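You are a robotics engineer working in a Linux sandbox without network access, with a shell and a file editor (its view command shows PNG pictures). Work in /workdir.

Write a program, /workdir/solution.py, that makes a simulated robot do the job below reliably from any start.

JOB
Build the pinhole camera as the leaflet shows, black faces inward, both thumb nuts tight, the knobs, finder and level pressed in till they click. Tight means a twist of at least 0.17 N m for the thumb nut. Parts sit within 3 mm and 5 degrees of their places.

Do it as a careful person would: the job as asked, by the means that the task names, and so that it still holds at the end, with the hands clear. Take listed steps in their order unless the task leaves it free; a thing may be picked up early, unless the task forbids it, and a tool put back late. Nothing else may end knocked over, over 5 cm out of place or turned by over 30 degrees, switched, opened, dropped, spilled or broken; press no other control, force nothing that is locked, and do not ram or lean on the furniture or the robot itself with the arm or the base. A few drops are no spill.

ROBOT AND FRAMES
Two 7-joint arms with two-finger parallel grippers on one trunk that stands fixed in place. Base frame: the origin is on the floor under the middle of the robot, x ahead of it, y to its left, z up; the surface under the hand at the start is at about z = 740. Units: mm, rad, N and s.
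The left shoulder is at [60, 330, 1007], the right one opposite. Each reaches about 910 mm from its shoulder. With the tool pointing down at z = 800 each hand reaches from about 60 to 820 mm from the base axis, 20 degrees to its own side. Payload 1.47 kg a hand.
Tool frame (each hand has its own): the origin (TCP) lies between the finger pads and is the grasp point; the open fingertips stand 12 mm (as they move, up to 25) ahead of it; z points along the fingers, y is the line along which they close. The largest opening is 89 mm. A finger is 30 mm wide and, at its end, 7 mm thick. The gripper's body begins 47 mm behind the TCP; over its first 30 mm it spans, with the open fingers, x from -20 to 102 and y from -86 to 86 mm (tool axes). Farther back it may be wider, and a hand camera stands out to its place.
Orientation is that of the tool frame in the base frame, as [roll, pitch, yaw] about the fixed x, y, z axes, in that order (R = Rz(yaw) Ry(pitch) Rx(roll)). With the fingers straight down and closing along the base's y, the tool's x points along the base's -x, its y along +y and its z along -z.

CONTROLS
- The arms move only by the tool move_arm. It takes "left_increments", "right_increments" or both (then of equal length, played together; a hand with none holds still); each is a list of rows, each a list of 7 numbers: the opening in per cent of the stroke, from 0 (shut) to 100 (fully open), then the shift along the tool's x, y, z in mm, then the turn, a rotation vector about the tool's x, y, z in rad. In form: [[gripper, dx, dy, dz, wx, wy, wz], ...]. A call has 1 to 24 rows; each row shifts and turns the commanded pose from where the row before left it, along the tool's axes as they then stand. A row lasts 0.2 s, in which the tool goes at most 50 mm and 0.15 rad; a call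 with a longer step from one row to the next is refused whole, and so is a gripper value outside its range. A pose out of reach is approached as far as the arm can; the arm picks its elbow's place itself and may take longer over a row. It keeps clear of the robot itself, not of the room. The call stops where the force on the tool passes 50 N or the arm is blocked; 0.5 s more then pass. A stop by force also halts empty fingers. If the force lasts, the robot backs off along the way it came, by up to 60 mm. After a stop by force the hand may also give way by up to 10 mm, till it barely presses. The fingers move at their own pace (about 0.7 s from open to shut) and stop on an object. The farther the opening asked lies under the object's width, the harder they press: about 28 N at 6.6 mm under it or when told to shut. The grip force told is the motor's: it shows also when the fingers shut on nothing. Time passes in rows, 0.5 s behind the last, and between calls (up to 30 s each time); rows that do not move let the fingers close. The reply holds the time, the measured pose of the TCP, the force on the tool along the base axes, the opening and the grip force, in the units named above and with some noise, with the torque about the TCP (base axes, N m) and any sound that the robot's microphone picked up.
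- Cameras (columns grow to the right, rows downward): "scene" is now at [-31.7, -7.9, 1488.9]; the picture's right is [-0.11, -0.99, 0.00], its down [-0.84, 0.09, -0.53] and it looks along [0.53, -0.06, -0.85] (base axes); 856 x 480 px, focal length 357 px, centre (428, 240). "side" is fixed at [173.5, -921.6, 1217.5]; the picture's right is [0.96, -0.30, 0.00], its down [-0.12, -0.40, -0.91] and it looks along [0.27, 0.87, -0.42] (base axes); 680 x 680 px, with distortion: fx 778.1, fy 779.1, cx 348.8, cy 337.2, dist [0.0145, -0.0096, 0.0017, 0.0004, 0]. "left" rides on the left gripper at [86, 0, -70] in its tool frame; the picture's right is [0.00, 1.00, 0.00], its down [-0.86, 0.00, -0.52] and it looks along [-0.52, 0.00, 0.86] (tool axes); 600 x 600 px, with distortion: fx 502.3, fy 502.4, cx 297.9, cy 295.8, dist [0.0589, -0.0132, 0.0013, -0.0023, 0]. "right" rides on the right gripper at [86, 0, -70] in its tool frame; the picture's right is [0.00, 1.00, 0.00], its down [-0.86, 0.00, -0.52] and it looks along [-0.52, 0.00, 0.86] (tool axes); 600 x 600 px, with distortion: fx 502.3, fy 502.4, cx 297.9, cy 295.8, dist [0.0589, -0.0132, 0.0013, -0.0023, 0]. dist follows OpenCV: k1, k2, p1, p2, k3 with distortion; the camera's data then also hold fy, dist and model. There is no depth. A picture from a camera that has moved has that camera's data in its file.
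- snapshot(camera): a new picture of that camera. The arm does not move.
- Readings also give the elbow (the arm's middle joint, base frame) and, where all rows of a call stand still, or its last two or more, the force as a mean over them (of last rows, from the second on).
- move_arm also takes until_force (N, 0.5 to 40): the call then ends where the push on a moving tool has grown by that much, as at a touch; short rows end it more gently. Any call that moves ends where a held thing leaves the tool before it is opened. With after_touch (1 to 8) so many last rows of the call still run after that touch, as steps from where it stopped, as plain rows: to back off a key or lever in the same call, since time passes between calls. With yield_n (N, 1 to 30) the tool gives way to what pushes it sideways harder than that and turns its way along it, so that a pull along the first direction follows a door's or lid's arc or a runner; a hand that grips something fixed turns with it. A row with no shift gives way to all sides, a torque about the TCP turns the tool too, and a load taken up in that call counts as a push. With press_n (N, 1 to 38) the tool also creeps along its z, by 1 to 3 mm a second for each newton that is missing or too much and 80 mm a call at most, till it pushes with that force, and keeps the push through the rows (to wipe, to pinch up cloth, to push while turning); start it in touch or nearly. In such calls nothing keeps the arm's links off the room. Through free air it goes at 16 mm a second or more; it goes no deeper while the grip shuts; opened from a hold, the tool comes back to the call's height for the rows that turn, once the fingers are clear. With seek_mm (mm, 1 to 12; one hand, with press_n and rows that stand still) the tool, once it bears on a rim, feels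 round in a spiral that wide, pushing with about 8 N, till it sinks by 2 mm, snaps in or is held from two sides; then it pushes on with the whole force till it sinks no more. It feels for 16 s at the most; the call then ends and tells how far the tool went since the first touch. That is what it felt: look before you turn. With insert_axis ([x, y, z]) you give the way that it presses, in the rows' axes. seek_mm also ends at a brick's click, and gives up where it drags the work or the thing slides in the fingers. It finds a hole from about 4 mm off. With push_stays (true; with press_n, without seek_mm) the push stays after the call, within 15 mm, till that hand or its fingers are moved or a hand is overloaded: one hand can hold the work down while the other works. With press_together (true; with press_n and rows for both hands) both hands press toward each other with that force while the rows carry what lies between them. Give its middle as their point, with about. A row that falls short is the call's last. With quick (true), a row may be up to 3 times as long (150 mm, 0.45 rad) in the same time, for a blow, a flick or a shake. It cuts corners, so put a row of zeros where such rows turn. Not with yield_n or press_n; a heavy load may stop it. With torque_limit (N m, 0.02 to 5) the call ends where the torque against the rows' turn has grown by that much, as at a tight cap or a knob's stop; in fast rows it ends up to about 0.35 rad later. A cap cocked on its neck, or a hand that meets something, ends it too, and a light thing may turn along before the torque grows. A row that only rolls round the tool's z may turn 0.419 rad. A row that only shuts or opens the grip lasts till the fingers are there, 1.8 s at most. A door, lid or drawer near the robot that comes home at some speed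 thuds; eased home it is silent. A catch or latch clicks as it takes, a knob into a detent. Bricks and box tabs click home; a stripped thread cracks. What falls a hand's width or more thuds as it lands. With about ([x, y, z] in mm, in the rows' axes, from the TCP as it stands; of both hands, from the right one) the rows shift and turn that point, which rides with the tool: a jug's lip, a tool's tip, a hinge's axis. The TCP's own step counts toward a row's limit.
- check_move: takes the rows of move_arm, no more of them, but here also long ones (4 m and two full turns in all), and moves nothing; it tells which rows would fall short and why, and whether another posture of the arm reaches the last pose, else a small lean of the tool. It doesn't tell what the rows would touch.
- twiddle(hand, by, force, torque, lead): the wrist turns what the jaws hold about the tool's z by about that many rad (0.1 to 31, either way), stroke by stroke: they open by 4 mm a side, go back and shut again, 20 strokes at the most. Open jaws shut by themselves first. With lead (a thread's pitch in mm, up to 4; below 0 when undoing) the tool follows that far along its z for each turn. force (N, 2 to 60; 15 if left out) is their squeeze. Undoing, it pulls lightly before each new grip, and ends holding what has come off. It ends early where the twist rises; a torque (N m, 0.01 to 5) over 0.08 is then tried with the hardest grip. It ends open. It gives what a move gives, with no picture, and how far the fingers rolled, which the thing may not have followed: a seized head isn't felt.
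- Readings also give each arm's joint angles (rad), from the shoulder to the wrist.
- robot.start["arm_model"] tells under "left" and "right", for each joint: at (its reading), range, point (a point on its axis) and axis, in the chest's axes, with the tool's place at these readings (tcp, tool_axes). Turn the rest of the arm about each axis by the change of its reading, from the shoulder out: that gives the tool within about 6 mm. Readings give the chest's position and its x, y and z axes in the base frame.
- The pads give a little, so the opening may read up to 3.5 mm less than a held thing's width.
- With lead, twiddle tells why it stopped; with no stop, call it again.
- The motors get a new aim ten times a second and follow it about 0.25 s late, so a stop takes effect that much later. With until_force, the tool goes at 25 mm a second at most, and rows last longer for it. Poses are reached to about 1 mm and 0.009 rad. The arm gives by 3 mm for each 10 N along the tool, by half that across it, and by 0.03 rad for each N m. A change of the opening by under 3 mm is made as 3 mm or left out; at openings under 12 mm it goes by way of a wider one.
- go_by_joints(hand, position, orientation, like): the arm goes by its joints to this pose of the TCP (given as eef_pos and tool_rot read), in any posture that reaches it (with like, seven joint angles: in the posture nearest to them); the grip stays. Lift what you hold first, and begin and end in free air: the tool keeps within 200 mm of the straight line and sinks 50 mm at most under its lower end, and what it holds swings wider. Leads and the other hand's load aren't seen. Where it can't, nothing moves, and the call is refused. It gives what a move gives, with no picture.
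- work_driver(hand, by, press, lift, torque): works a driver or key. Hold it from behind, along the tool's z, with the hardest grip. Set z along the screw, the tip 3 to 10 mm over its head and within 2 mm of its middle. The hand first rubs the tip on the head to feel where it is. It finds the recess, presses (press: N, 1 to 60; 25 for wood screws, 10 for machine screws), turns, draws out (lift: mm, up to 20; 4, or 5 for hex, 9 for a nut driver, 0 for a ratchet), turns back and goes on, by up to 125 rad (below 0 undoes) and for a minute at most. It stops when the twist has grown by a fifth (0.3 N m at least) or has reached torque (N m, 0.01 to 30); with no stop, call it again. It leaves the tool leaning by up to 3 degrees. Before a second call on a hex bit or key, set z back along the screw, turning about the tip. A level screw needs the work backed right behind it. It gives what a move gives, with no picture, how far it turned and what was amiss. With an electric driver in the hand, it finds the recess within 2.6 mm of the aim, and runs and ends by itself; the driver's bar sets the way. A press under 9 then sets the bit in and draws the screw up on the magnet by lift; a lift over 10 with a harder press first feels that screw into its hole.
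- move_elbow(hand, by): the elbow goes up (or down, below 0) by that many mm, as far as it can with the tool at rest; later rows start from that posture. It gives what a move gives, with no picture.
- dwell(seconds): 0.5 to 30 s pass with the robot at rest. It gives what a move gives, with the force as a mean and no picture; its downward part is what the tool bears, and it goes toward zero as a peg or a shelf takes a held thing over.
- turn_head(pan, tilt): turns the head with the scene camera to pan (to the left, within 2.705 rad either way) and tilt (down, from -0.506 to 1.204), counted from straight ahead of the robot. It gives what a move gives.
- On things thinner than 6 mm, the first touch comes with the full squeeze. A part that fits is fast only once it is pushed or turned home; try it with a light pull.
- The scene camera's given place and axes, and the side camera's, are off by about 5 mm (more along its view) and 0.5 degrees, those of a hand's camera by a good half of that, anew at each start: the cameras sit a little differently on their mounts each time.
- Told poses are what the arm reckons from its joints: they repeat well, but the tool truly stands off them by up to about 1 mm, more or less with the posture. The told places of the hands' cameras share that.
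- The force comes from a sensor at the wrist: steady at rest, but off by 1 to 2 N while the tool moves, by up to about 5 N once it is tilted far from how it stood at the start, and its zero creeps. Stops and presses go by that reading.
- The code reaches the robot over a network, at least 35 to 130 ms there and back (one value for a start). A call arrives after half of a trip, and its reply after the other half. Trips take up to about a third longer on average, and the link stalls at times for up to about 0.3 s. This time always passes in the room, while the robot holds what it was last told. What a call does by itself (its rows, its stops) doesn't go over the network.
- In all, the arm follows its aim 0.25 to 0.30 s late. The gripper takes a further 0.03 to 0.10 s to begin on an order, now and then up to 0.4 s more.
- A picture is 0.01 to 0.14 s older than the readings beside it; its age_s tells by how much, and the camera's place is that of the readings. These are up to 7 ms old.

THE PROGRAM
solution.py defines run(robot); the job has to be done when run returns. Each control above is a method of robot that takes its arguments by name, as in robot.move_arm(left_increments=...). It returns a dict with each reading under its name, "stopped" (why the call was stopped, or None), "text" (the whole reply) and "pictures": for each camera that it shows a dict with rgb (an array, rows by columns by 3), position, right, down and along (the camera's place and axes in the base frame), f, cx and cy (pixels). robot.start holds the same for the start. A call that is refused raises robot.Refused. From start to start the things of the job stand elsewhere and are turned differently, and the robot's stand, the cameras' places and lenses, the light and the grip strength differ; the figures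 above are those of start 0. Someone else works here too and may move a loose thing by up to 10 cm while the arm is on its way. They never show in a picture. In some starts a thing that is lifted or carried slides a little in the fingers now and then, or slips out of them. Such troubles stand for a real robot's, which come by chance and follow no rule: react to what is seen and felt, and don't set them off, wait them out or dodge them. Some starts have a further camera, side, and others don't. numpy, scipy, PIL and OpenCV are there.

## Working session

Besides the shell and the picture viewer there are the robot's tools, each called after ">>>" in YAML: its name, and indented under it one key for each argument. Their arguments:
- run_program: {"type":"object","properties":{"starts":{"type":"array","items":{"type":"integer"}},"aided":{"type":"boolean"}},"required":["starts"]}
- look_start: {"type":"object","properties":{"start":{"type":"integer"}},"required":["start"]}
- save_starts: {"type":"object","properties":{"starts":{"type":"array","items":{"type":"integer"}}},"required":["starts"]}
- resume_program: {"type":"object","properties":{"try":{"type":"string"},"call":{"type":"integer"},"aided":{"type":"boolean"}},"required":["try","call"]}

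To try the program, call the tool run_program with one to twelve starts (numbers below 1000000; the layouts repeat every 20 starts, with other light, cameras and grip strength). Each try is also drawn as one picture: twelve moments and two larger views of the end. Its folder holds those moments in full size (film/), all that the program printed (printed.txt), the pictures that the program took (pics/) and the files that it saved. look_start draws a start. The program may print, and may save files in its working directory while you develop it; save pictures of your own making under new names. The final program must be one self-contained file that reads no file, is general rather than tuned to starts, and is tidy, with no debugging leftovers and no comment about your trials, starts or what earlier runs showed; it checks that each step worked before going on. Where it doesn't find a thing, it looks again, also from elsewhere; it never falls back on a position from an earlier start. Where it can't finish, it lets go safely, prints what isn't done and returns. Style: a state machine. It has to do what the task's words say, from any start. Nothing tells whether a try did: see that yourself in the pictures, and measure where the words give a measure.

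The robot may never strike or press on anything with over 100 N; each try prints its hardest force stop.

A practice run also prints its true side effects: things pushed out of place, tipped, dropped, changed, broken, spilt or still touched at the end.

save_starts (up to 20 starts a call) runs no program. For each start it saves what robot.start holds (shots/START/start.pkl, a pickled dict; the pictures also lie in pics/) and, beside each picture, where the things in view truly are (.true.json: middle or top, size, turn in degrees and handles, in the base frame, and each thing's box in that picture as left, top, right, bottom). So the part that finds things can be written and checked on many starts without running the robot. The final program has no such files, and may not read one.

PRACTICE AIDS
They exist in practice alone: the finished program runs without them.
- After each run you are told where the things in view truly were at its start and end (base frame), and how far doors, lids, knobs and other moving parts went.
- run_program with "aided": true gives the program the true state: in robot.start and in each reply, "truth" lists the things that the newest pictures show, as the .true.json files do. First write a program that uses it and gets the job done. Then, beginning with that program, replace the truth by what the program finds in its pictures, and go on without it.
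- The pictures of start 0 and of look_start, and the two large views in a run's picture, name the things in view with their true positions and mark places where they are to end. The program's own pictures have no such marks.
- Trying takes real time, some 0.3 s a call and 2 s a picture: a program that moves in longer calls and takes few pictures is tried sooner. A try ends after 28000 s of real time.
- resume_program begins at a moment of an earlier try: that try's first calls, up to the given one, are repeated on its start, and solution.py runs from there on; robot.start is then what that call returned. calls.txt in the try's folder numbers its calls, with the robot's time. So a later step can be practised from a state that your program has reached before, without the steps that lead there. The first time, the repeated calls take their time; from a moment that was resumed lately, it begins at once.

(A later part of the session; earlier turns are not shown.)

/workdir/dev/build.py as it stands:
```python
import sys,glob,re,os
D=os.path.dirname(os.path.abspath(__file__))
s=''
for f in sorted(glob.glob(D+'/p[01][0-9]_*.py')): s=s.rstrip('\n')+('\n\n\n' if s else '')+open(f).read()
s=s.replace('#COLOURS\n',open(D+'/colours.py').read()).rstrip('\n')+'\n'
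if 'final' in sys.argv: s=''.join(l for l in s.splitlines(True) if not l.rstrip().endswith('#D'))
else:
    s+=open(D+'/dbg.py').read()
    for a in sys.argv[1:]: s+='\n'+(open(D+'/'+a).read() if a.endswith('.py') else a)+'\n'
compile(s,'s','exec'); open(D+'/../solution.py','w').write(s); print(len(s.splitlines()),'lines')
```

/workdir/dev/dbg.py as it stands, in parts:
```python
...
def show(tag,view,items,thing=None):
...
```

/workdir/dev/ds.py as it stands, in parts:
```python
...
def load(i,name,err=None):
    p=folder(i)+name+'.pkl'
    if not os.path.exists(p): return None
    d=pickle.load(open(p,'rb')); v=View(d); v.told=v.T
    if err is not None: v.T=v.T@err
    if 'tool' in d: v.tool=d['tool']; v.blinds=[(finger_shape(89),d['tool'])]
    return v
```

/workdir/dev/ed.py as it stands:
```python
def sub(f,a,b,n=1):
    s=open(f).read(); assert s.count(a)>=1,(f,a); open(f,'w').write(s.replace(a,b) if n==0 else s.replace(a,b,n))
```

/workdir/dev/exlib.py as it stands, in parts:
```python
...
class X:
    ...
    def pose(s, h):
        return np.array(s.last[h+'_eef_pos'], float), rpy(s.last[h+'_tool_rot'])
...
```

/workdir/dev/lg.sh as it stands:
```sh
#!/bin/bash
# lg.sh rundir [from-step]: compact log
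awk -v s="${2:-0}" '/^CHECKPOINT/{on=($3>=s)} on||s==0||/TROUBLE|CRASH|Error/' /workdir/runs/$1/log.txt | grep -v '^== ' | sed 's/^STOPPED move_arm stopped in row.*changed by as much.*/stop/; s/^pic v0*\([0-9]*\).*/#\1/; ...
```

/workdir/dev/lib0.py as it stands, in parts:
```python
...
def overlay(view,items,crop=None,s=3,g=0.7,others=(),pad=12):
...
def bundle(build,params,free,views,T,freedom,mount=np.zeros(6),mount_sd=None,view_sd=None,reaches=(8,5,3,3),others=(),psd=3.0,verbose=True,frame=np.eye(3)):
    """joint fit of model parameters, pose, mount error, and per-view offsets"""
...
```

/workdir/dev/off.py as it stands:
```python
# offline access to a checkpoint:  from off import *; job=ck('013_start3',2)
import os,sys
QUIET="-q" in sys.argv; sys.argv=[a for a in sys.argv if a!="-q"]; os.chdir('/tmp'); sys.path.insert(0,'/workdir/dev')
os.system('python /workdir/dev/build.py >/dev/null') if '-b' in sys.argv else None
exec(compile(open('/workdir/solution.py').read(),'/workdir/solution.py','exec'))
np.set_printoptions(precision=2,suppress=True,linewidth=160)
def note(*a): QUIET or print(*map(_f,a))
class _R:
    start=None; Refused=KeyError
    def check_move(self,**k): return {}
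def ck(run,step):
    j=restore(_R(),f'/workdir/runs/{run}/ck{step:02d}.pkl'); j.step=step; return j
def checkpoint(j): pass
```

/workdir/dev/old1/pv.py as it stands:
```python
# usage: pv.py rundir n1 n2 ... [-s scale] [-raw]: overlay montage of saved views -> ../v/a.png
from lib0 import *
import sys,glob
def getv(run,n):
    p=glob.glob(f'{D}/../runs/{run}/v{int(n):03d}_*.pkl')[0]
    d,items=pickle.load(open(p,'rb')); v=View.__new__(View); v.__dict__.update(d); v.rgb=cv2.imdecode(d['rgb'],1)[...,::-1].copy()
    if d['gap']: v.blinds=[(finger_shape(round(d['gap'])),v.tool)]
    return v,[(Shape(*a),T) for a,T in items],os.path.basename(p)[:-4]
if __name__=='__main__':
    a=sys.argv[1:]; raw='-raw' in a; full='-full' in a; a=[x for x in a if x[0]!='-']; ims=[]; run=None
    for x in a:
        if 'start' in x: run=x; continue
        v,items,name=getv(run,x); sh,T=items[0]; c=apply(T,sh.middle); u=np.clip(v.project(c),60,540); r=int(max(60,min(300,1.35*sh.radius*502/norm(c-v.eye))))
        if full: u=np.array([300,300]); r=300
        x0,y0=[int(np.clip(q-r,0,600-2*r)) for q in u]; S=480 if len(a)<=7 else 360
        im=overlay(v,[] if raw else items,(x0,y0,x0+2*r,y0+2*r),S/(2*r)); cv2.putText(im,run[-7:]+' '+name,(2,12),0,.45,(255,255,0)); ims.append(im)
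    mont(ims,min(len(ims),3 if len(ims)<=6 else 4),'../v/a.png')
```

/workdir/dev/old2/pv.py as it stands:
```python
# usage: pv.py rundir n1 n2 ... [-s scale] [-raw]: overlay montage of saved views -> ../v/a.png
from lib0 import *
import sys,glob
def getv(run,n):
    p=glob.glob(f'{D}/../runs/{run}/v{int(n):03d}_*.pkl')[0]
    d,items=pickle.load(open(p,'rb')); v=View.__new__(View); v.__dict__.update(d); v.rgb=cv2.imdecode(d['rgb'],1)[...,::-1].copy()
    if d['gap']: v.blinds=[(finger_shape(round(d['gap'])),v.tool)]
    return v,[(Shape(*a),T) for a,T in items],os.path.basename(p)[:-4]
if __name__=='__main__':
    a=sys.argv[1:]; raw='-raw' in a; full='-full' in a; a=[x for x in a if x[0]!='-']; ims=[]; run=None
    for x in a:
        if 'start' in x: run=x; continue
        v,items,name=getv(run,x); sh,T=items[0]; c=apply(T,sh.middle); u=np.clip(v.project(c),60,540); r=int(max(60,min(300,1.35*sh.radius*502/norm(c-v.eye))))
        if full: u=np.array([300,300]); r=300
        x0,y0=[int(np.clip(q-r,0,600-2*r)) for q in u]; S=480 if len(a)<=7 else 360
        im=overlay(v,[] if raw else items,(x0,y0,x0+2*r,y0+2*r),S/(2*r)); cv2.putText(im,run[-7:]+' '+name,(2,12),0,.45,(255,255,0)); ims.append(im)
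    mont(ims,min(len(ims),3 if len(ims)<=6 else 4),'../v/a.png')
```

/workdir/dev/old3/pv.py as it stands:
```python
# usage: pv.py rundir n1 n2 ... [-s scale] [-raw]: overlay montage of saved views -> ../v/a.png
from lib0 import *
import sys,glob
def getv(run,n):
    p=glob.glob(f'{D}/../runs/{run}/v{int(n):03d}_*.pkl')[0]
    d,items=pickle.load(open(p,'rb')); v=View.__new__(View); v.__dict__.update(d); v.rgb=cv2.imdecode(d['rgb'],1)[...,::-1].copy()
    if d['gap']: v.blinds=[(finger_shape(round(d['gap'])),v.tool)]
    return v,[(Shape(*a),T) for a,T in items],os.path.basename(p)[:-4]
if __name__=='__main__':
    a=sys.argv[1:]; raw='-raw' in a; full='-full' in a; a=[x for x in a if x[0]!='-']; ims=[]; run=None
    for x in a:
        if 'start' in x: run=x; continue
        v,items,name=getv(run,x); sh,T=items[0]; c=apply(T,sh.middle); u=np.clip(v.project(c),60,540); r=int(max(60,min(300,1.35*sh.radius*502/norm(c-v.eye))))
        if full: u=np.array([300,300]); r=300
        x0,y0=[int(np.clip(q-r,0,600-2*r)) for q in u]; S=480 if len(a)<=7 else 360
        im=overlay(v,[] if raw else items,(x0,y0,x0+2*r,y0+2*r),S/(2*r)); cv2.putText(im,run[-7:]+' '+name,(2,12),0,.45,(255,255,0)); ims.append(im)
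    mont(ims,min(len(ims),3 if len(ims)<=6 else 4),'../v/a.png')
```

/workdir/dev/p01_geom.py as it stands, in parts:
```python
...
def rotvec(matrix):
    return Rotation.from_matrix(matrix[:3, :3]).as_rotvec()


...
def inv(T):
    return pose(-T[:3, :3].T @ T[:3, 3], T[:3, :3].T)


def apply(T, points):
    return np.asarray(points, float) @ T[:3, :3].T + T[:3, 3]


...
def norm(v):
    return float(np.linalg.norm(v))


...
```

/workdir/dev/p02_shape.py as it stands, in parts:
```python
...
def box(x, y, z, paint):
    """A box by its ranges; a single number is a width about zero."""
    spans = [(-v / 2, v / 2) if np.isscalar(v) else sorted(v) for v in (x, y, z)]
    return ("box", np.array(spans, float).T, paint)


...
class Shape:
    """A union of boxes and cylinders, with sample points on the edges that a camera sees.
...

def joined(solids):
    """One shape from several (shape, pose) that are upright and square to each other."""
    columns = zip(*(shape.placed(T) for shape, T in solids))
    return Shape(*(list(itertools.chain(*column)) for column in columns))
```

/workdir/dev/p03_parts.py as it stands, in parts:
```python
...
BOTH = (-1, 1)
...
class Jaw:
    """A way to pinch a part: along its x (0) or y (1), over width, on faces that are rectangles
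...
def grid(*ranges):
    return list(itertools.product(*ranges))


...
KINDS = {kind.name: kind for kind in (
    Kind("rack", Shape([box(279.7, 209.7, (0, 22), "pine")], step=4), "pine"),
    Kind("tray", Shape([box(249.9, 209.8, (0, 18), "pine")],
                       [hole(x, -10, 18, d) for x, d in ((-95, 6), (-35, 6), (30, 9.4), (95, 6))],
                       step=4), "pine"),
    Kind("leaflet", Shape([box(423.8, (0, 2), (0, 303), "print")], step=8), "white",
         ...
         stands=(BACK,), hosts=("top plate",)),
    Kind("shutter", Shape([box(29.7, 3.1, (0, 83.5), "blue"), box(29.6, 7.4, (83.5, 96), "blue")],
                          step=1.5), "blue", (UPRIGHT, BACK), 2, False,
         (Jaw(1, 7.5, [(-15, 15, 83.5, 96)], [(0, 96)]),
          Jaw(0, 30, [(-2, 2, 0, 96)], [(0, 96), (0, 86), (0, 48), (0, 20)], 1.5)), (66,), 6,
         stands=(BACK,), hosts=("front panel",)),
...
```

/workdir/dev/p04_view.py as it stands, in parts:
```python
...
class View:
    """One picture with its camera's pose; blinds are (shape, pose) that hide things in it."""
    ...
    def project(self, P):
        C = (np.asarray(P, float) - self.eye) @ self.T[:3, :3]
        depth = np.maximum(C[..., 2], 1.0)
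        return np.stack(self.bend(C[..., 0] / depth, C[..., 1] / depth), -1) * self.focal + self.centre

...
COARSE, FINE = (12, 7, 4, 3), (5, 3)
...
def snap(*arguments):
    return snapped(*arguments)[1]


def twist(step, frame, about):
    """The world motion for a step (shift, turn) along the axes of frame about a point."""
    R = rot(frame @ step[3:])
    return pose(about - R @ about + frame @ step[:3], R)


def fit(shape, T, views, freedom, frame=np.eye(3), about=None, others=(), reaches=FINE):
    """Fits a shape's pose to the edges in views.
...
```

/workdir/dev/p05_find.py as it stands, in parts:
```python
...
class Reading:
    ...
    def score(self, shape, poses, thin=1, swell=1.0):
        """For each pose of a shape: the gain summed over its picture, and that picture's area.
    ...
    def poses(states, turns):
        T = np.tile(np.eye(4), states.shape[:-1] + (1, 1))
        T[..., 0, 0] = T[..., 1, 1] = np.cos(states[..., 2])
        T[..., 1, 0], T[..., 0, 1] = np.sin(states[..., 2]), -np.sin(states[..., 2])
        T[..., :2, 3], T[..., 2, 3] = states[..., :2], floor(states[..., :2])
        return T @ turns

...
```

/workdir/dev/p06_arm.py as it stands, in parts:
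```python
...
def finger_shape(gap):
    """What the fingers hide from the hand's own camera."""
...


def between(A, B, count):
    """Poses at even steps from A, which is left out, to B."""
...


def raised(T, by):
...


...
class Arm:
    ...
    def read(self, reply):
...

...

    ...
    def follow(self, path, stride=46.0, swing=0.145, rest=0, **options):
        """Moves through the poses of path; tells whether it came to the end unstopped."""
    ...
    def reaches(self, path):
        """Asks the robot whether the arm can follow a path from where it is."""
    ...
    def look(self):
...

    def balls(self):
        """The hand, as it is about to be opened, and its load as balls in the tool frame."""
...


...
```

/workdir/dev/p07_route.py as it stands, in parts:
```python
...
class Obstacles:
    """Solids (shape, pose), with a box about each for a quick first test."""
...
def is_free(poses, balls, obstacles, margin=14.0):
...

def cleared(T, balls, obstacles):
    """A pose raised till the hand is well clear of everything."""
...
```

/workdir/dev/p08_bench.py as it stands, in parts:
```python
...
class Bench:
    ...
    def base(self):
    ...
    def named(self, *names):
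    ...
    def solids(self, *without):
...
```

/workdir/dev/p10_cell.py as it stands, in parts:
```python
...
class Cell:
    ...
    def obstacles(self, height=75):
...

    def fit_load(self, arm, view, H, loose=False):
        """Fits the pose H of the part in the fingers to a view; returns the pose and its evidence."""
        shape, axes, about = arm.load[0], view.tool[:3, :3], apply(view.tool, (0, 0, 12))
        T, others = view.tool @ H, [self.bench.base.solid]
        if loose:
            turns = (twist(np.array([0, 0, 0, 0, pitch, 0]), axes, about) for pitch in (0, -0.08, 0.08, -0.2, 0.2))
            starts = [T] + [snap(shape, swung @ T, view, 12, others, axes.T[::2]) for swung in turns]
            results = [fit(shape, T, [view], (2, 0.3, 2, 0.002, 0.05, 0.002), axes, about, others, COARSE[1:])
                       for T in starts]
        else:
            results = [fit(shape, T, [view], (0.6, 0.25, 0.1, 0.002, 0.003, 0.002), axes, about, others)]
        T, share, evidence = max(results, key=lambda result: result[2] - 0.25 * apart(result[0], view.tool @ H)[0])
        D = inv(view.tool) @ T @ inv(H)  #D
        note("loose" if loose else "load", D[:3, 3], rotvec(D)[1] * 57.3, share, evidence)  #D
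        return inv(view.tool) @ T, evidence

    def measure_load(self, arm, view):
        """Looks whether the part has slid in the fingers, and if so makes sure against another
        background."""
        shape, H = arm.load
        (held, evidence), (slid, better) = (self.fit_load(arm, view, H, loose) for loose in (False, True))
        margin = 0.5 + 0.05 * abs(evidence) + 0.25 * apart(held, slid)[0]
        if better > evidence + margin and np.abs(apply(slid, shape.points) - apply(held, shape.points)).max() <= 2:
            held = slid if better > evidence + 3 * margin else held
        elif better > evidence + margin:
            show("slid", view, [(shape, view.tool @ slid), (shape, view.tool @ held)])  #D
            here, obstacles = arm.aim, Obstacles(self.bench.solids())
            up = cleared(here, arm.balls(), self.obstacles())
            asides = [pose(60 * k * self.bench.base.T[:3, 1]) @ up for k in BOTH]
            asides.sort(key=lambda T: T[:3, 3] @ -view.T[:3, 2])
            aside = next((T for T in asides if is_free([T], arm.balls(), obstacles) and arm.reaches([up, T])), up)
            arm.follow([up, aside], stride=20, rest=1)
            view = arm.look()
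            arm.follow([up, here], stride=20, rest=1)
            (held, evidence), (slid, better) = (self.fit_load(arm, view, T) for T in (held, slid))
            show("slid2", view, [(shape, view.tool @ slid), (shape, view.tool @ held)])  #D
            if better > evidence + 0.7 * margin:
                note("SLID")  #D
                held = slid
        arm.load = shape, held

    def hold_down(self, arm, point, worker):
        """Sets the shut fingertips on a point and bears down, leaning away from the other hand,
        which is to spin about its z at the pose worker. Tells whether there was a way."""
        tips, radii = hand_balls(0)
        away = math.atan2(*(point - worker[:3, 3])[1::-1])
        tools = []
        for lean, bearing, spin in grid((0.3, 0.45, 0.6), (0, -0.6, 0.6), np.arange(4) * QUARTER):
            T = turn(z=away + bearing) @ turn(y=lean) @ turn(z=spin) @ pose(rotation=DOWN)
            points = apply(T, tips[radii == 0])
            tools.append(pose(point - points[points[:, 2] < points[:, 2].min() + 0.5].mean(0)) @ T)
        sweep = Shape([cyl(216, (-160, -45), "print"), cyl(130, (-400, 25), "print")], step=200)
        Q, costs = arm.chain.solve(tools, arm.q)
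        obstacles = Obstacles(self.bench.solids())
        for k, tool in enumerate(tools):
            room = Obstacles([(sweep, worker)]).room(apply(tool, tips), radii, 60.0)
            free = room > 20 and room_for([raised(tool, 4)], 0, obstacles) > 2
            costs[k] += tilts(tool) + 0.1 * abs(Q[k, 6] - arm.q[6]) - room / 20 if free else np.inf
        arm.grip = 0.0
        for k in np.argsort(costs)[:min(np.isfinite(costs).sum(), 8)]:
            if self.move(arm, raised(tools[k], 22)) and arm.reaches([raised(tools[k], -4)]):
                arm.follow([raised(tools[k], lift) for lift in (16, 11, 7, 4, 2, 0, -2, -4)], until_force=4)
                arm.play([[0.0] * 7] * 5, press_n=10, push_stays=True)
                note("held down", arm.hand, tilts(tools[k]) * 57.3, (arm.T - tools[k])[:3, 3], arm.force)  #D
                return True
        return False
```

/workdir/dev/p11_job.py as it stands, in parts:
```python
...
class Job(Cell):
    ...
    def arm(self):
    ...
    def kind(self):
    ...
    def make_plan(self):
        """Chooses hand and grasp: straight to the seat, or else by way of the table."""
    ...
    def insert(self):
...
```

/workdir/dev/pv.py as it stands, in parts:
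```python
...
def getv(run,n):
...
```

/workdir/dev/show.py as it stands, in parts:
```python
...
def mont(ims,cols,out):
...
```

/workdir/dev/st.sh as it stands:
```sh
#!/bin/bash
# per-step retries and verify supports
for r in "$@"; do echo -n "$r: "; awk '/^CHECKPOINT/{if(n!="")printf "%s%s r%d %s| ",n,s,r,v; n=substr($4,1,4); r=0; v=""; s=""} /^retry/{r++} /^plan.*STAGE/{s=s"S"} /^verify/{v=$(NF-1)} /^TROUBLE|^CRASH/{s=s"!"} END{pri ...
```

>>> resume_program:
  try: "018_start5"
  call: 460

```text
start 5: the program ran to its end; ended at 1320 s after 301 calls; force stops 0; side effects: none; picture: runs/023_start5/film.png
truly, at the start (base frame, mm): camera base middle [426.0, 107.0, 790.0], turned -100.0 degrees; end block middle [597.0, 249.0, 775.0], turned 34.0 degrees; light baffle middle [292.0, 460.0, 778.0], turned 7.0 degrees; film roller middle [455.0, -175.0, 790.0], turned -89.0 degrees; end block middle [534.0, 119.0, 775.0], turned -97.0 degrees; light baffle middle [301.0, 381.0, 778.0], turned 7.0 degrees; film roller middle [457.0, -235.0, 790.0], turned -89.0 degrees; film roll middle [612.0, 73.0, 772.0], turned 7.0 degrees; empty spool middle [314.0, 272.0, 794.0], turned -83.0 degrees; front panel middle [377.0, 425.0, 779.0], turned -83.0 degrees; window panel middle [451.0, 434.0, 779.0], turned -83.0 degrees; pinhole plate middle [393.0, 281.0, 778.0], turned -83.0 degrees; sliding shutter middle [467.0, 290.0, 792.0], turned -83.0 degrees; top plate middle [597.0, -136.0, 772.0], turned -89.0 degrees; thumb nut middle [297.0, -149.0, 747.0], turned -148.0 degrees; thumb nut middle [319.0, -319.0, 747.0], turned 85.0 degrees
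truly, at the end (base frame, mm): camera base middle [427.0, 111.0, 790.0], turned -102.0 degrees; end block middle [411.0, 32.0, 789.0], turned -102.0 degrees; end block middle [443.0, 189.0, 789.0], turned 78.0 degrees; front panel middle [402.0, 115.0, 789.0], turned -101.0 degrees; window panel middle [451.0, 105.0, 789.0], turned 79.0 degrees; sliding shutter middle [619.0, 93.0, 743.0], turned -101.0 degrees; top plate middle [426.0, 111.0, 828.0], turned -102.0 degrees; thumb nut middle [443.0, 189.0, 839.0], turned -158.0 degrees; thumb nut middle [411.0, 32.0, 839.0], turned 109.0 degrees; winding knob middle [437.0, 163.0, 832.0], turned -52.0 degrees; winding knob middle [415.0, 59.0, 832.0], turned 171.0 degrees; frame finder middle [426.0, 111.0, 842.0], turned 77.0 degrees; bubble level middle [421.0, 84.0, 835.0], turned 14.0 degrees; panel holder middle [377.0, 375.0, 751.0], turned -83.0 degrees
grip: the part has slipped out of the fingers
unjam: the shutter sticks 66.2 mm over its seat
make_plan: no way to take the shutter
make_plan: no way to take the shutter
make_plan: no way to take the shutter
make_plan: no way to take the shutter
make_plan: no way to take the shutter
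make_plan: no way to take the shutter
Not done: shutter
```

```bash
cd /workdir/dev; ./st.sh 023_start5; ./lg.sh 023_start5 17 130 | head -c 6500
```

```text
023_start5: knob! r0 0.83| leve r0 0.70| findS r0 0.73| shut!!!!!!! r12 
TROUBLE grip the part has slipped out of the fingers
CK step 17 finder call 142|inspect finder moved [-0.8 3.7 -4.5] 90.73 zz 0.00 merit 1.72 0.95 0.78 -1.26|#24|plan finder STAGE right 1.68 tip [0.0 7.0 13.0] tilts 0.06 0.00 gap 44 early 0.00|approach finder moved [-0.3 -0.0 0.0] 0.04 zz 0.00 merit 1.64 0.96 0.68 -0.90|#25|gap 28.10 28 [-0.6 0.6 0.3]|load [-0.1 0.3 -0.0] -0.17 0.68 32.35|loose [0.3 0.3 -0.5] -0.44 0.69 32.73|#26|stop|lowered -0.14 [-0.6 -0.6] [-0.5 0.2 1.3]|inspect finder moved [1.3 -0.0 -0.0] 0.06 zz 0.00 merit 1.72 0.95 0.77 -1.32|#27|plan finder  right 6.85 tip [0.0 0.5 23.7] tilts 29.99 60.00 gap 44 early 2.00|approach finder moved [0.0 0.1 0.0] 0.14 zz 0.00 merit 1.69 0.90 0.79 -0.45|#28|gap 28.10 28 [-1.0 0.9 0.7]|load [-0.8 0.2 0.0] -0.04 0.66 20.09|loose [-1.0 0.3 0.3] -0.14 0.68 20.57|base [-0.1 0.5 -0.0] -0.07 0.56|host [0.1 -0.6 -0.0] 0.01 0.71|#29|load [-0.1 0.3 0.1] 0.05 0.52 10.96|base [-0.3 -0.4 0.0] -0.00 0.53|base moved? [0.0 -0.5 -0.0] 0.51|host [0.1 -0.2 0.0] -0.13 0.76|#30|aligned [0.6 -0.4] [0.0 -0.2 0.1]|lowered 2.14 [0.2 -0.4] [0.2 -1.0 0.4]|stop|touch 1.37|SOUND heard snap|pressed -0.03 [-9.0 -6.9 27.8]|base [0.5 0.1 0.0] -0.28 0.56|verify [-0.4 -0.6 -0.7] [0.4 -0.1 -0.8] 0.73 22.57|#31
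CK step 18 shutter call 194|plan shutter  left 2.98 tip [0.0 0.0 87.0] tilts 0.00 0.00 gap 23.50 early 0.00|approach shutter moved [-1.8 0.6 -0.0] 0.79 zz 1.00 merit 1.29 0.91 0.66 0.05|#32|gap 7.90 7.50 [-0.3 0.4 0.4]|load [0.1 -0.5 -0.0] 0.00 0.80 16.77|loose [0.1 -0.5 -1.8] 3.69 0.79 20.08|#33|load [-0.2 0.6 0.0] -0.01 0.27 -0.43|load [0.2 0.6 0.0] -0.03 0.22 -0.27|#34|base [-0.2 -0.5 0.0] 0.01 0.64|host [0.5 0.8 0.0] -0.11 0.59|#35|load [0.2 0.5 0.0] 0.04 0.46 6.30|base [-0.2 -0.1 0.0] 0.14 0.55|host [0.3 0.0 -0.0] 0.11 0.32|#36|aligned [-0.3 0.3] [0.0 0.0 -0.3]|stop|lowered 66.18 [-0.2 0.6] [-0.6 0.5 1.2]|load [0.0 -0.2 0.0] 0.09 0.46 6.30|loose [0.7 -0.5 -2.3] 3.98 0.55 12.52|#37|load [-0.1 0.3 0.0] 0.08 0.41 4.83|load [0.0 0.3 0.0] -0.05 0.39 4.88|#38|base [0.3 0.2 0.0] -0.03 0.65|host [0.3 0.7 -0.0] 0.08 0.54|#39|retry 1 missed [-0.8 1.5] aim [0.0 0.0]|stop|lowered 66.36 [-0.3 0.2] [-0.3 0.4 0.8]|retry 2 missed [-0.3 0.2] aim [0.5 0.0]|stop|lowered 66.16 [-1.0 0.7] [-0.6 0.4 0.7]|retry 3 missed [-1.0 0.7] aim [0.5 0.0]|stop|lowered 66.16 [-0.7 -0.5] [-0.1 0.2 0.3]|retry 4 missed [-0.7 -0.5] aim [0.5 0.0]|stop|lowered 66.16 [0.1 -0.3] [-0.8 0.2 0.8]|load [-0.0 0.2 0.0] 0.08 0.42 5.29|loose [-0.5 0.2 0.4] 0.29 0.42 5.88|base [-0.1 0.1 0.0] 0.05 0.55|host [-0.1 -0.0 -0.0] 0.00 0.30|#40|retry 5 missed [-0.5 -0.8] aim [0.5 0.0]|stop|lowered 66.15 [-0.2 -0.1] [-0.4 0.2 1.2]|retry 6 missed [-0.2 -0.1] aim [0.5 0.0]|stop|lowered 66.05 [0.1 -0.2] [-0.3 0.4 1.0]|retry 7 missed [0.1 -0.2] aim [0.8 0.2]|stop|lowered 66.15 [0.8 -0.5] [-0.6 0.6 1.1]|retry 8 missed [0.8 -0.5] aim [0.8 0.5]|stop|lowered 66.25 [0.0 0.1] [-0.5 0.8 0.7]|load [-0.0 -0.1 0.0] 0.02 0.47 7.49|loose [1.2 -0.2 -1.5] 1.17 0.52 9.83|#41|load [-0.0 0.0 0.0] 0.00 0.42 5.52|load [-0.1 0.0 0.0] 0.05 0.40 5.01|#42|base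 [0.0 -0.0 0.0] 0.00 0.56|host [0.4 0.3 -0.0] 0.23 0.49|#43|retry 9 missed [0.6 0.3] aim [-1.5 0.0]|stop|lowered 66.32 [-1.6 0.1] [-0.5 0.3 1.2]|retry 10 missed [-1.6 0.1] aim [1.5 0.0]|stop|lowered 66.12 [1.9 -0.0] [-0.4 0.6 0.8]|retry 11 missed [1.9 -0.0] aim [0.0 0.8]|stop|lowered 66.22 [0.8 0.4] [-0.6 0.5 0.8]|retry 12 missed [0.8 0.4] aim [0.0 1.0]|stop|lowered 66.22 [0.8 0.6] [-0.6 0.6 1.4]|TROUBLE unjam the shutter sticks 66.2 mm over its seat|stop|lowered 0.04 [-0.4 0.7] [-0.4 0.0 0.3]|base [-0.1 0.4 0.0] -0.18 0.62|seek shutter [618.6 92.3 743.7] 0.00 1.77 0.96 0.82|#44|leaning 0.67 0.86 (4.98 0.04)|inspect shutter moved [-0.7 0.9 -3.1] 2.57 zz 0.04 merit 1.81 0.95 0.86 -0.80|#45|TROUBLE make_plan no way to take the shutter|inspect shutter moved [0.2 -0.1 -0.0] 0.02 zz 0.04 merit 1.80 0.95 0.85 -0.79|#46|TROUBLE make_plan no way to take the shutter|inspect shutter moved [-0.3 -0.2 -0.0] 0.06 zz 0.04 merit 1.80 0.95 0.85 -0.79|#47|TROUBLE make_plan no way to take the shutter|inspect shutter moved [-0.1 0.1 0.0] 0.03 zz 0.04 merit 1.81 0.95 0.86 -0.79|#48|TROUBLE make_plan no way to take the shutter|inspect shutter moved [0.3 0.2 -0.0] 0.04 zz 0.04 merit 1.81 0.95 0.86 -0.78|#49|TROUBLE make_plan no way to take the shutter|inspect shutter moved [-0.1 -0.3 0.0] 0.04 zz 0.04 merit 1.80 0.95 0.85 -0.79|#50|TROUBLE make_plan no way to take the shutter|
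```

```bash
cd /workdir/dev; python - <<'E'
from pv import *
ims=[]
for n,raw in ((35,1),(36,1),(39,1),(35,0),(36,0),(39,0)):
    v,items,name=getv('023_start5',n)
    sh,T=items[0]; c=apply(T,(0,0,25)); u=np.clip(v.project(c),60,540); r=85
    x0,y0=[int(np.clip(q-r,0,600-2*r)) for q in u]
    ims.append(overlay(v,[] if raw else items,(x0,y0,x0+2*r,y0+2*r),480/(2*r)))
    if raw: print(apply(inv(items[1][1]),v.eye), apply(inv(items[1][1]),T[:3,3]))
mont(ims,3,'../v/a.png')
E
```

```text
[ 86.66 -27.88 295.96] [ -0.87 -29.17 113.3 ]
[ 88.16 -26.9  266.08] [  0.54 -29.36  83.58]
[ 88.47 -27.88 265.98] [  1.14 -30.34  83.46]
```

View /workdir/v/a.png

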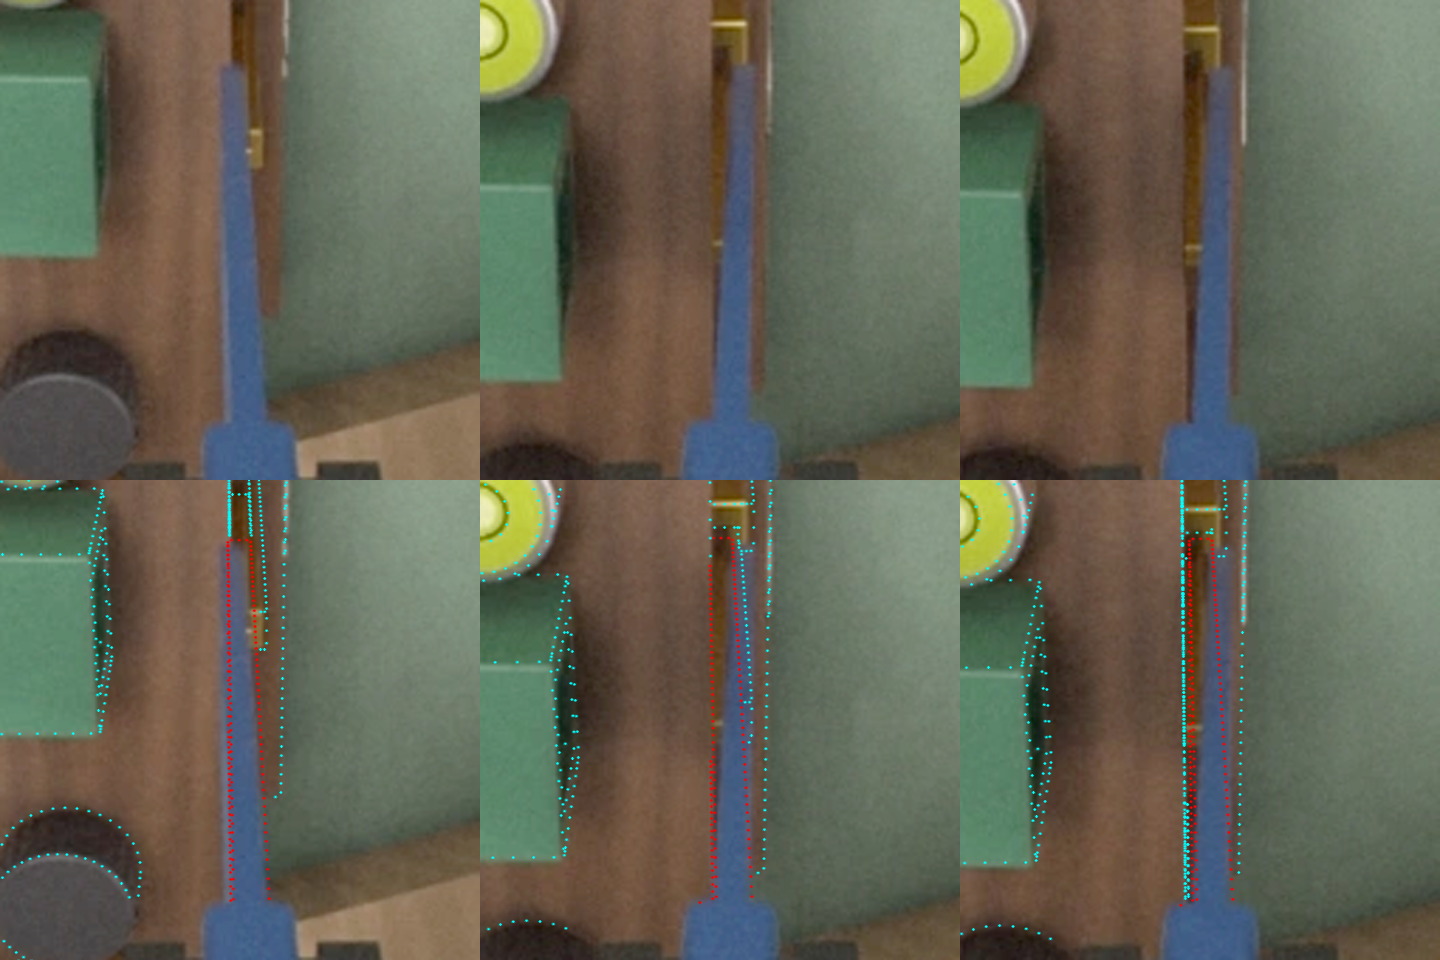

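```bash
cd /workdir/dev; python - <<'E'
from pv import *
ims=[]
for n in (32,33,34,38,45,47):
    v,items,name=getv('023_start5',n)
    sh,T=items[-1] if 'slid' in name else items[0]; c=apply(T,(0,0,62)); u=np.clip(v.project(c),60,540); r=125
    x0,y0=[int(np.clip(q-r,0,600-2*r)) for q in u]
    ims.append(overlay(v,[(sh,T)] if n in (33,34,38) else [],(x0,y0,x0+2*r,y0+2*r),520/(2*r)))
mont(ims,3,'../v/a.png')
E
```

```text
(no output)
```

View /workdir/v/a.png

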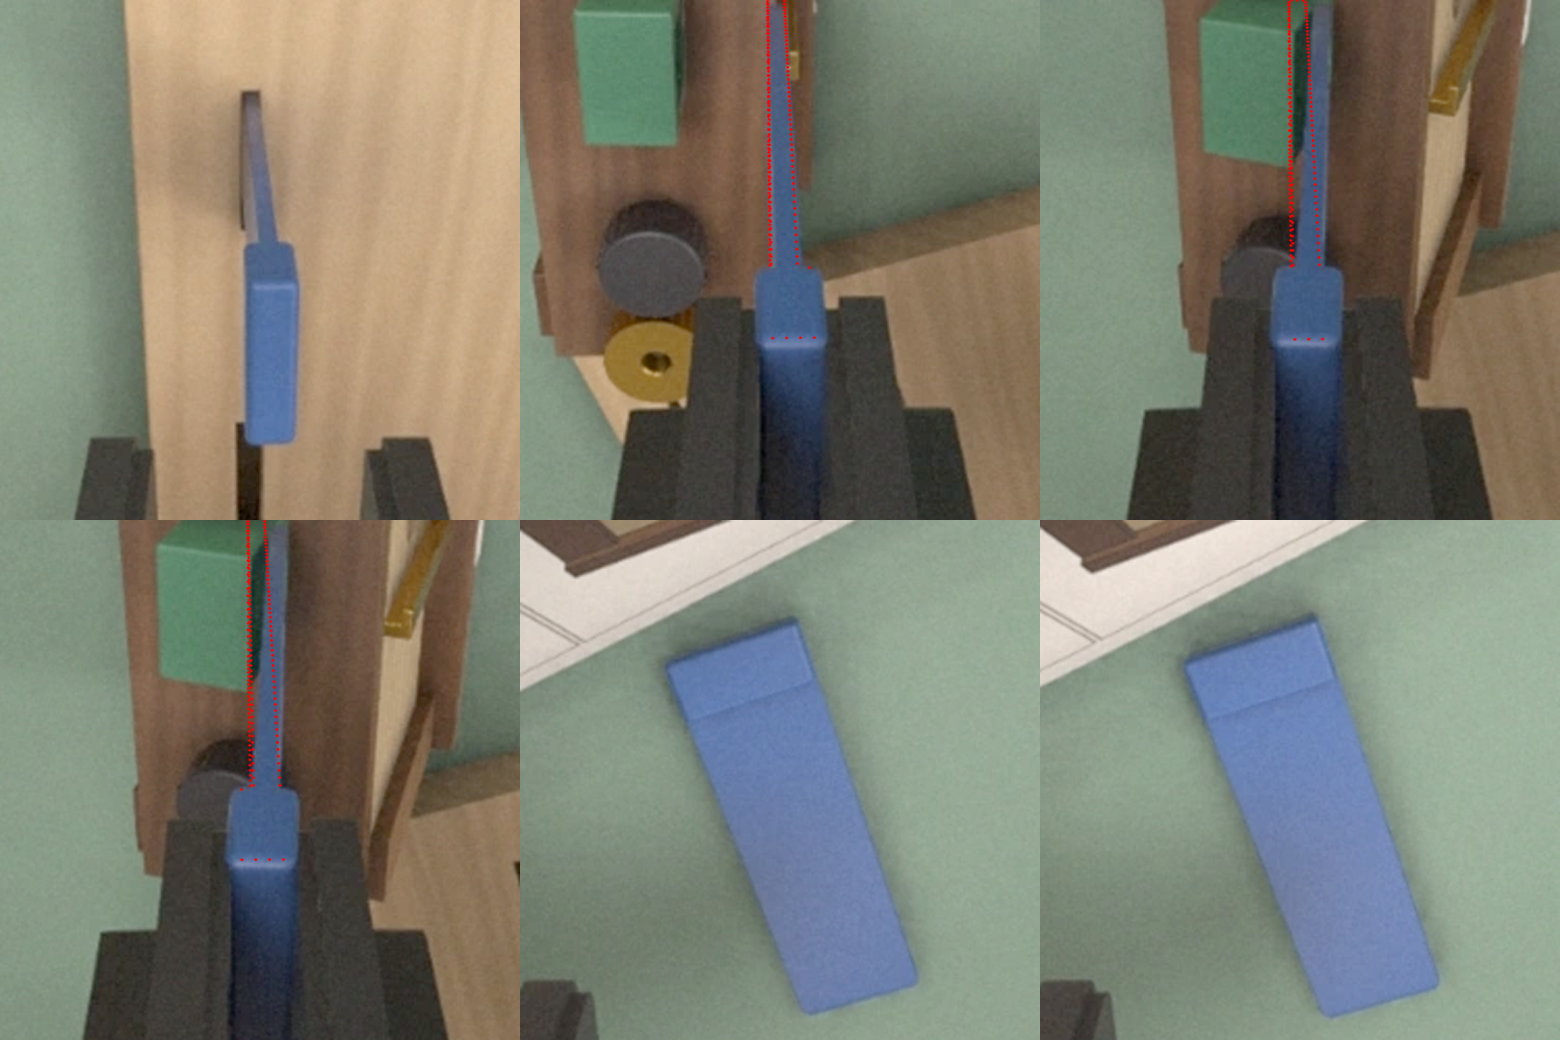

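```bash
cd /workdir/dev; export OMP_NUM_THREADS=1; python - <<'E'
from ed import sub
sub('p10_cell.py','''            up = cleared(here, arm.balls(), self.obstacles())
            asides = [pose(60 * k * self.bench.base.T[:3, 1]) @ up for k in BOTH]
            asides.sort(key=lambda T: T[:3, 3] @ -view.T[:3, 2])
            aside = next((T for T in asides if is_free([T], arm.balls(), obstacles) and arm.reaches([up, T])), up)
''','''            up = cleared(here, arm.balls(), self.obstacles())
            asides = [pose(60 * k * self.bench.base.T[:3, 1]) @ up for k in BOTH]
            asides.sort(key=lambda T: T[:3, 3] @ -view.T[:3, 2])
            aside = next((T for T in asides if is_free(between(up, T, 6), arm.balls(), obstacles, 10.0)
                          and arm.reaches([up, T])), raised(up, 30))
''')
sub('p10_cell.py','''            results = [fit(shape, T, [view], (2, 0.3, 2, 0.002, 0.05, 0.002), axes, about, others, COARSE[1:])
                       for T in starts]''','''            starts += [twist(np.array([0, 0, 0, roll, 0, 0]), axes, about) @ T for roll in (-0.035, 0.035)]
            results = [fit(shape, T, [view], (2, 0.3, 2, 0.01, 0.05, 0.002), axes, about, others, COARSE[1:])
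                       for T in starts]''')
sub('p10_cell.py','(0.6, 0.25, 0.1, 0.002, 0.003, 0.002)','(0.6, 0.25, 0.1, 0.003, 0.003, 0.002)')
sub('p10_cell.py','D[:3, 3], rotvec(D)[1] * 57.3, share, evidence)','D[:3, 3], rotvec(D)[:2] * 57.3, share, evidence)')
sub('p03_parts.py','''          Jaw(0, 30, [(-2, 2, 0, 96)], [(0, 96), (0, 86), (0, 48), (0, 20)], 1.5)), (66,), 6,''','''          Jaw(0, 30, [(-1.5, 1.5, 0, 84), (-4, 4, 84, 96)], [(0, 96), (0, 48)] + grid((-8, -7, 7, 8), (90, 96)), 1.5)),
         (66,), 6,''')
E
python build.py; cat > /tmp/k10.py <<'E'
import sys; sys.path.insert(0,'/workdir/dev')
from off import *
import glob
def gv(run,n):
    d,items=pickle.load(open(glob.glob(f'/workdir/runs/{run}/v{n:03d}_*')[0],'rb')); d.pop('_tones',0)
    v=View.__new__(View); v.__dict__.update(d); v.rgb=cv2.imdecode(d['rgb'],1)[...,::-1].copy(); v.blinds=[(finger_shape(round(d['gap'])),v.tool)]
    return v,items
j=ck('023_start5',18); b=j.bench; arm=j.arms[0]
v,it=gv('023_start5',33); H=inv(v.tool)@it[1][1]
for n in range(33,44):
    v,it=gv('023_start5',n); arm.load=(KINDS['shutter'].shape,H); print(n,end=' ')
    j.fit_load(arm,v,H,True)
th=b.named('shutter')[0]; th.T=gv('023_start5',46)[1][0][1]; th.slotted=False; j.thing=th
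j.within_reach=lambda p:True
t=time.time(); j.make_plan(); print(time.time()-t)
E
python /tmp/k10.py
```

```text
2529 lines
33 loose [0.1 0.1 -1.8] [0.1 3.6] 0.79 20.86
34 loose [-0.9 -0.4 0.9] [-1.2 0.2] 0.45 5.39
35 loose [0.1 0.1 -1.8] [0.1 3.6] 0.79 20.86
36 loose [-1.6 -0.3 1.7] [-2.6 0.0] 0.85 18.75
37 loose [-1.4 -0.4 1.5] [-2.6 -0.1] 0.77 18.54
38 loose [-0.8 -0.3 0.8] [-1.3 0.4] 0.43 5.28
39 loose [-1.4 -0.4 1.5] [-2.6 -0.1] 0.77 18.54
40 loose [-1.2 -0.3 1.0] [-2.5 0.6] 0.74 16.34
41 loose [-1.0 -0.2 1.1] [-2.2 0.2] 0.76 17.47
42 loose [-0.9 -0.4 1.0] [-1.4 0.3] 0.47 6.31
43 loose [-1.0 -0.2 1.1] [-2.2 0.2] 0.76 17.47
plan shutter STAGE right 6.96 tip [0.0 -3.1 97.0] tilts 17.28 15.00 gap 46 early 0.00
3.679142475128174
```

```bash
cd /workdir/dev; export OMP_NUM_THREADS=1; cat > /tmp/k11.py <<'E'
import sys; sys.path.insert(0,'/workdir/dev')
from pv import *
def sh_(W,t,L,T2,z0): return Shape([box(W,t,(z0,L),'blue'),box(W,T2,(L,96),'blue')],step=1.5)
ims=[]
for n,k in ((33,1),(32,0),(46,0)):
    v,it,_=getv('023_start5',n); v.told=v.T.copy(); T=it[k][1]
    out=bundle(sh_,dict(W=29.7,t=3.1,L=83.5,T2=7.4,z0=0),['t','z0','T2','L']+['W']*(n==46),[v],T,(.3,.5,.05,.01,.002,.002) if n<40 else (1,1,1,.01,.01,.02),psd=1.,reaches=(5,4,3,3),frame=T[:3,:3])
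    sh=sh_(**out[0]); T2=out[1]
    u=v.project(apply(T,(10,0,10))).astype(int); r=40
    ims+= [overlay(v,[(sh,T2)],(u[0]-r,u[1]-r,u[0]+r,u[1]+r),5)]
    if n==33: ims+=[overlay(v,[it[0]],(u[0]-r,u[1]-r,u[0]+r,u[1]+r),5)]
mont(ims,4,'/workdir/v/a.png')
E
python /tmp/k11.py
```

```text
t=3.41, z0=0.23, T2=7.40, L=83.88
pose [398.45 116.61 853.32] [-0.48 -0.25 78.1 ] mount [-0. -0. -0.] [ 0. -0.  0.] rms,q [0.29 0.83]
t=3.03, z0=0.16, T2=7.94, L=83.53
pose [467.25 289.45 744.  ] [  0.88  -0.78 -82.86] mount [ 0.  0. -0.] [-0.  0. -0.] rms,q [0.35 0.67]
t=3.26, z0=-0.28, T2=8.79, L=83.44, W=29.40
pose [571.46 102.68 738.77] [-60.56  76.26 -78.01] mount [0. 0. 0.] [-0.  0. -0.] rms,q [0.3 0.8]
```

View /workdir/v/a.png

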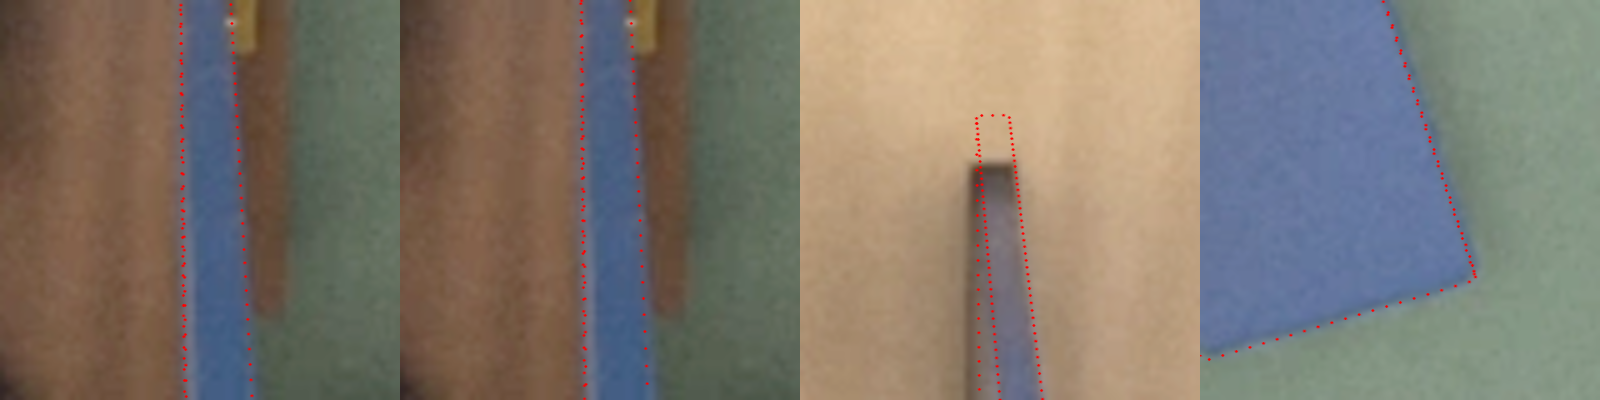

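```bash
cd /workdir/dev; export OMP_NUM_THREADS=1; python - <<'E'
from ed import sub
sub('p03_parts.py','box(29.7, 3.1, (0, 83.5), "blue"), box(29.6, 7.4, (83.5, 96), "blue")','box(29.6, 3.25, (0, 83.6), "blue"), box(29.6, 7.8, (83.6, 96), "blue")')
sub('p03_parts.py','Jaw(1, 7.5, [(-15, 15, 83.5, 96)]','Jaw(1, 8, [(-15, 15, 84, 96)]')
s=open('p10_cell.py').read()
a=s.index('    def fit_load('); b=s.index('    def hold_down(')
s=s[:a]+'''    def fit_load(self, arm, view, H, loose=False):
        """Fits the pose H of the part in the fingers to a view; returns the pose and its evidence."""
        shape, axes, about = arm.load[0], view.tool[:3, :3], apply(view.tool, (0, 0, 12))
        T, others = view.tool @ H, [self.bench.base.solid]
        if loose:
            turns = (twist(np.array([0, 0, 0, 0, pitch, 0]), axes, about) for pitch in (0, -0.08, 0.08, -0.2, 0.2))
            starts = [T] + [snap(shape, swung @ T, view, 12, others, axes.T[::2]) for swung in turns]
            starts += [twist(np.array([0, 0, 0, roll, 0, 0]), axes, about) @ T for roll in (-0.035, 0.035)]
            results = [fit(shape, T, [view], (2, 0.3, 2, 0.01, 0.05, 0.002), axes, about, others, COARSE[1:])
                       for T in starts]
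        else:
            results = [fit(shape, T, [view], (0.6, 0.25, 0.1, 0.003, 0.003, 0.002), axes, about, others)]
        T, share, evidence = max(results, key=lambda result: result[2] - 0.25 * gone(shape, result[0], view.tool @ H))
        D = inv(view.tool) @ T @ inv(H)  #D
        note("loose" if loose else "load", D[:3, 3], rotvec(D)[:2] * 57.3, share, evidence)  #D
        return inv(view.tool) @ T, evidence

    def has_slid(self, arm, view, held, slid):
        """Whether a view speaks clearly for the second of two fits of the part in the fingers."""
        shape = arm.load[0]
        gains, areas = self.bench.read(view).score(shape, np.array([view.tool @ held[0], view.tool @ slid[0]]))
        lead = slid[1] - held[1] + 15 * (gains[1] - gains[0]) / (areas.max() + 200)
        note("lead", slid[1] - held[1], lead, gone(shape, held[0], slid[0]))  #D
        return lead > 0.5 + 0.05 * abs(held[1]) + 0.25 * gone(shape, held[0], slid[0])

    def look_aside(self, arm, view):
        """A picture of the part in the fingers against another background than that of a view."""
        here, obstacles = arm.aim, Obstacles(self.bench.solids())
        up = cleared(here, arm.balls(), self.obstacles())
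        asides = sorted((pose(60 * k * self.bench.base.T[:3, 1]) @ up for k in BOTH),
                        key=lambda T: T[:3, 3] @ -view.T[:3, 2])
        aside = next((T for T in asides if is_free(between(up, T, 6), arm.balls(), obstacles, 10.0)
                      and arm.reaches([up, T])), raised(up, 30))
        arm.follow([up, aside], stride=20, rest=1)
        view = arm.look()
        arm.follow([up, here], stride=20, rest=1)
        return view

    def measure_load(self, arm, view):
        """Looks whether the part has slid in the fingers, and makes sure of a long slide."""
        shape, H = arm.load
        held, slid = (self.fit_load(arm, view, H, loose) for loose in (False, True))
        moved = self.has_slid(arm, view, held, slid)
        if moved and gone(shape, held[0], slid[0]) > 2:
            show("slid", view, [(shape, view.tool @ slid[0]), (shape, view.tool @ held[0])])  #D
            view = self.look_aside(arm, view)
            held, slid = (self.fit_load(arm, view, T) for T, _ in (held, slid))
            moved = self.has_slid(arm, view, held, slid)
            show("slid2", view, [(shape, view.tool @ slid[0]), (shape, view.tool @ held[0])])  #D
            note("SLID" * moved)  #D
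        arm.load = shape, (slid if moved else held)[0]

'''+s[b:]
open('p10_cell.py','w').write(s)
sub('p02_shape.py','''def joined(solids):''','''def gone(shape, A, B):
    """The farthest that a point of a shape moves between two poses."""
    return float(np.linalg.norm(apply(A, shape.points) - apply(B, shape.points), axis=1).max())


def joined(solids):''')
E
python build.py; cat > /tmp/k12.py <<'E'
import sys; sys.path.insert(0,'/workdir/dev')
from off import *
import glob
def gv(p):
    d,items=pickle.load(open(p,'rb')); d.pop('_tones',0)
    v=View.__new__(View); v.__dict__.update(d); v.rgb=cv2.imdecode(d['rgb'],1)[...,::-1].copy(); v.blinds=[(finger_shape(round(d['gap'])),v.tool)]
    return v,items
for run in sys.argv[1:]:
    step=14; first=False
    for l in open(f'/workdir/runs/{run}/log.txt'):
        if l.startswith('CHECKPOINT'): step=int(l.split()[2])
        if l.startswith('gap'): first=True
        if l.startswith('pic') and first and ('slid' in l or 'sight' in l):
            first=False; v,it=gv(f'/workdir/runs/{run}/{l.split()[1]}.pkl')
            try: j=ck(run,step)
            except FileNotFoundError: j=ck('018_start5',14)
            arm=j.arms[0]; H=inv(v.tool)@it['slid' in l][1]; arm.load=(j.kind.shape,H)
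            if 'sight' in l and len(it)>1: j.bench.base.T=it[1][1]
            held, slid = (j.fit_load(arm, v, H, loose) for loose in (False, True)); m=j.has_slid(arm,v,held,slid); D=slid[0]@inv(held[0])
            print(run,l.split()[1],j.kind.name,'ev %.1f %.1f'%(held[1],slid[1]),'gone %.1f'%gone(j.kind.shape,held[0],slid[0]),np.round(rotvec(D)[:2]*57.3,1),'SLID'*m)
E
python /tmp/k12.py -q 017_start0 017_start3 017_start5 022_start5 023_start5
```

```text
2543 linesTraceback (most recent call last):
  File "/tmp/k12.py", line 20, in <module>
    print(run,l.split()[1],j.kind.name,'ev %.1f %.1f'%(held[1],slid[1]),'gone %.1f'%gone(j.kind.shape,held[0],slid[0]),np.round(rotvec(D)[:2]*57.3,1),'SLID'*m)
                                                                                                                                                      ~~~~~~^~
TypeError: can't multiply sequence by non-int of type 'numpy.bool'
```

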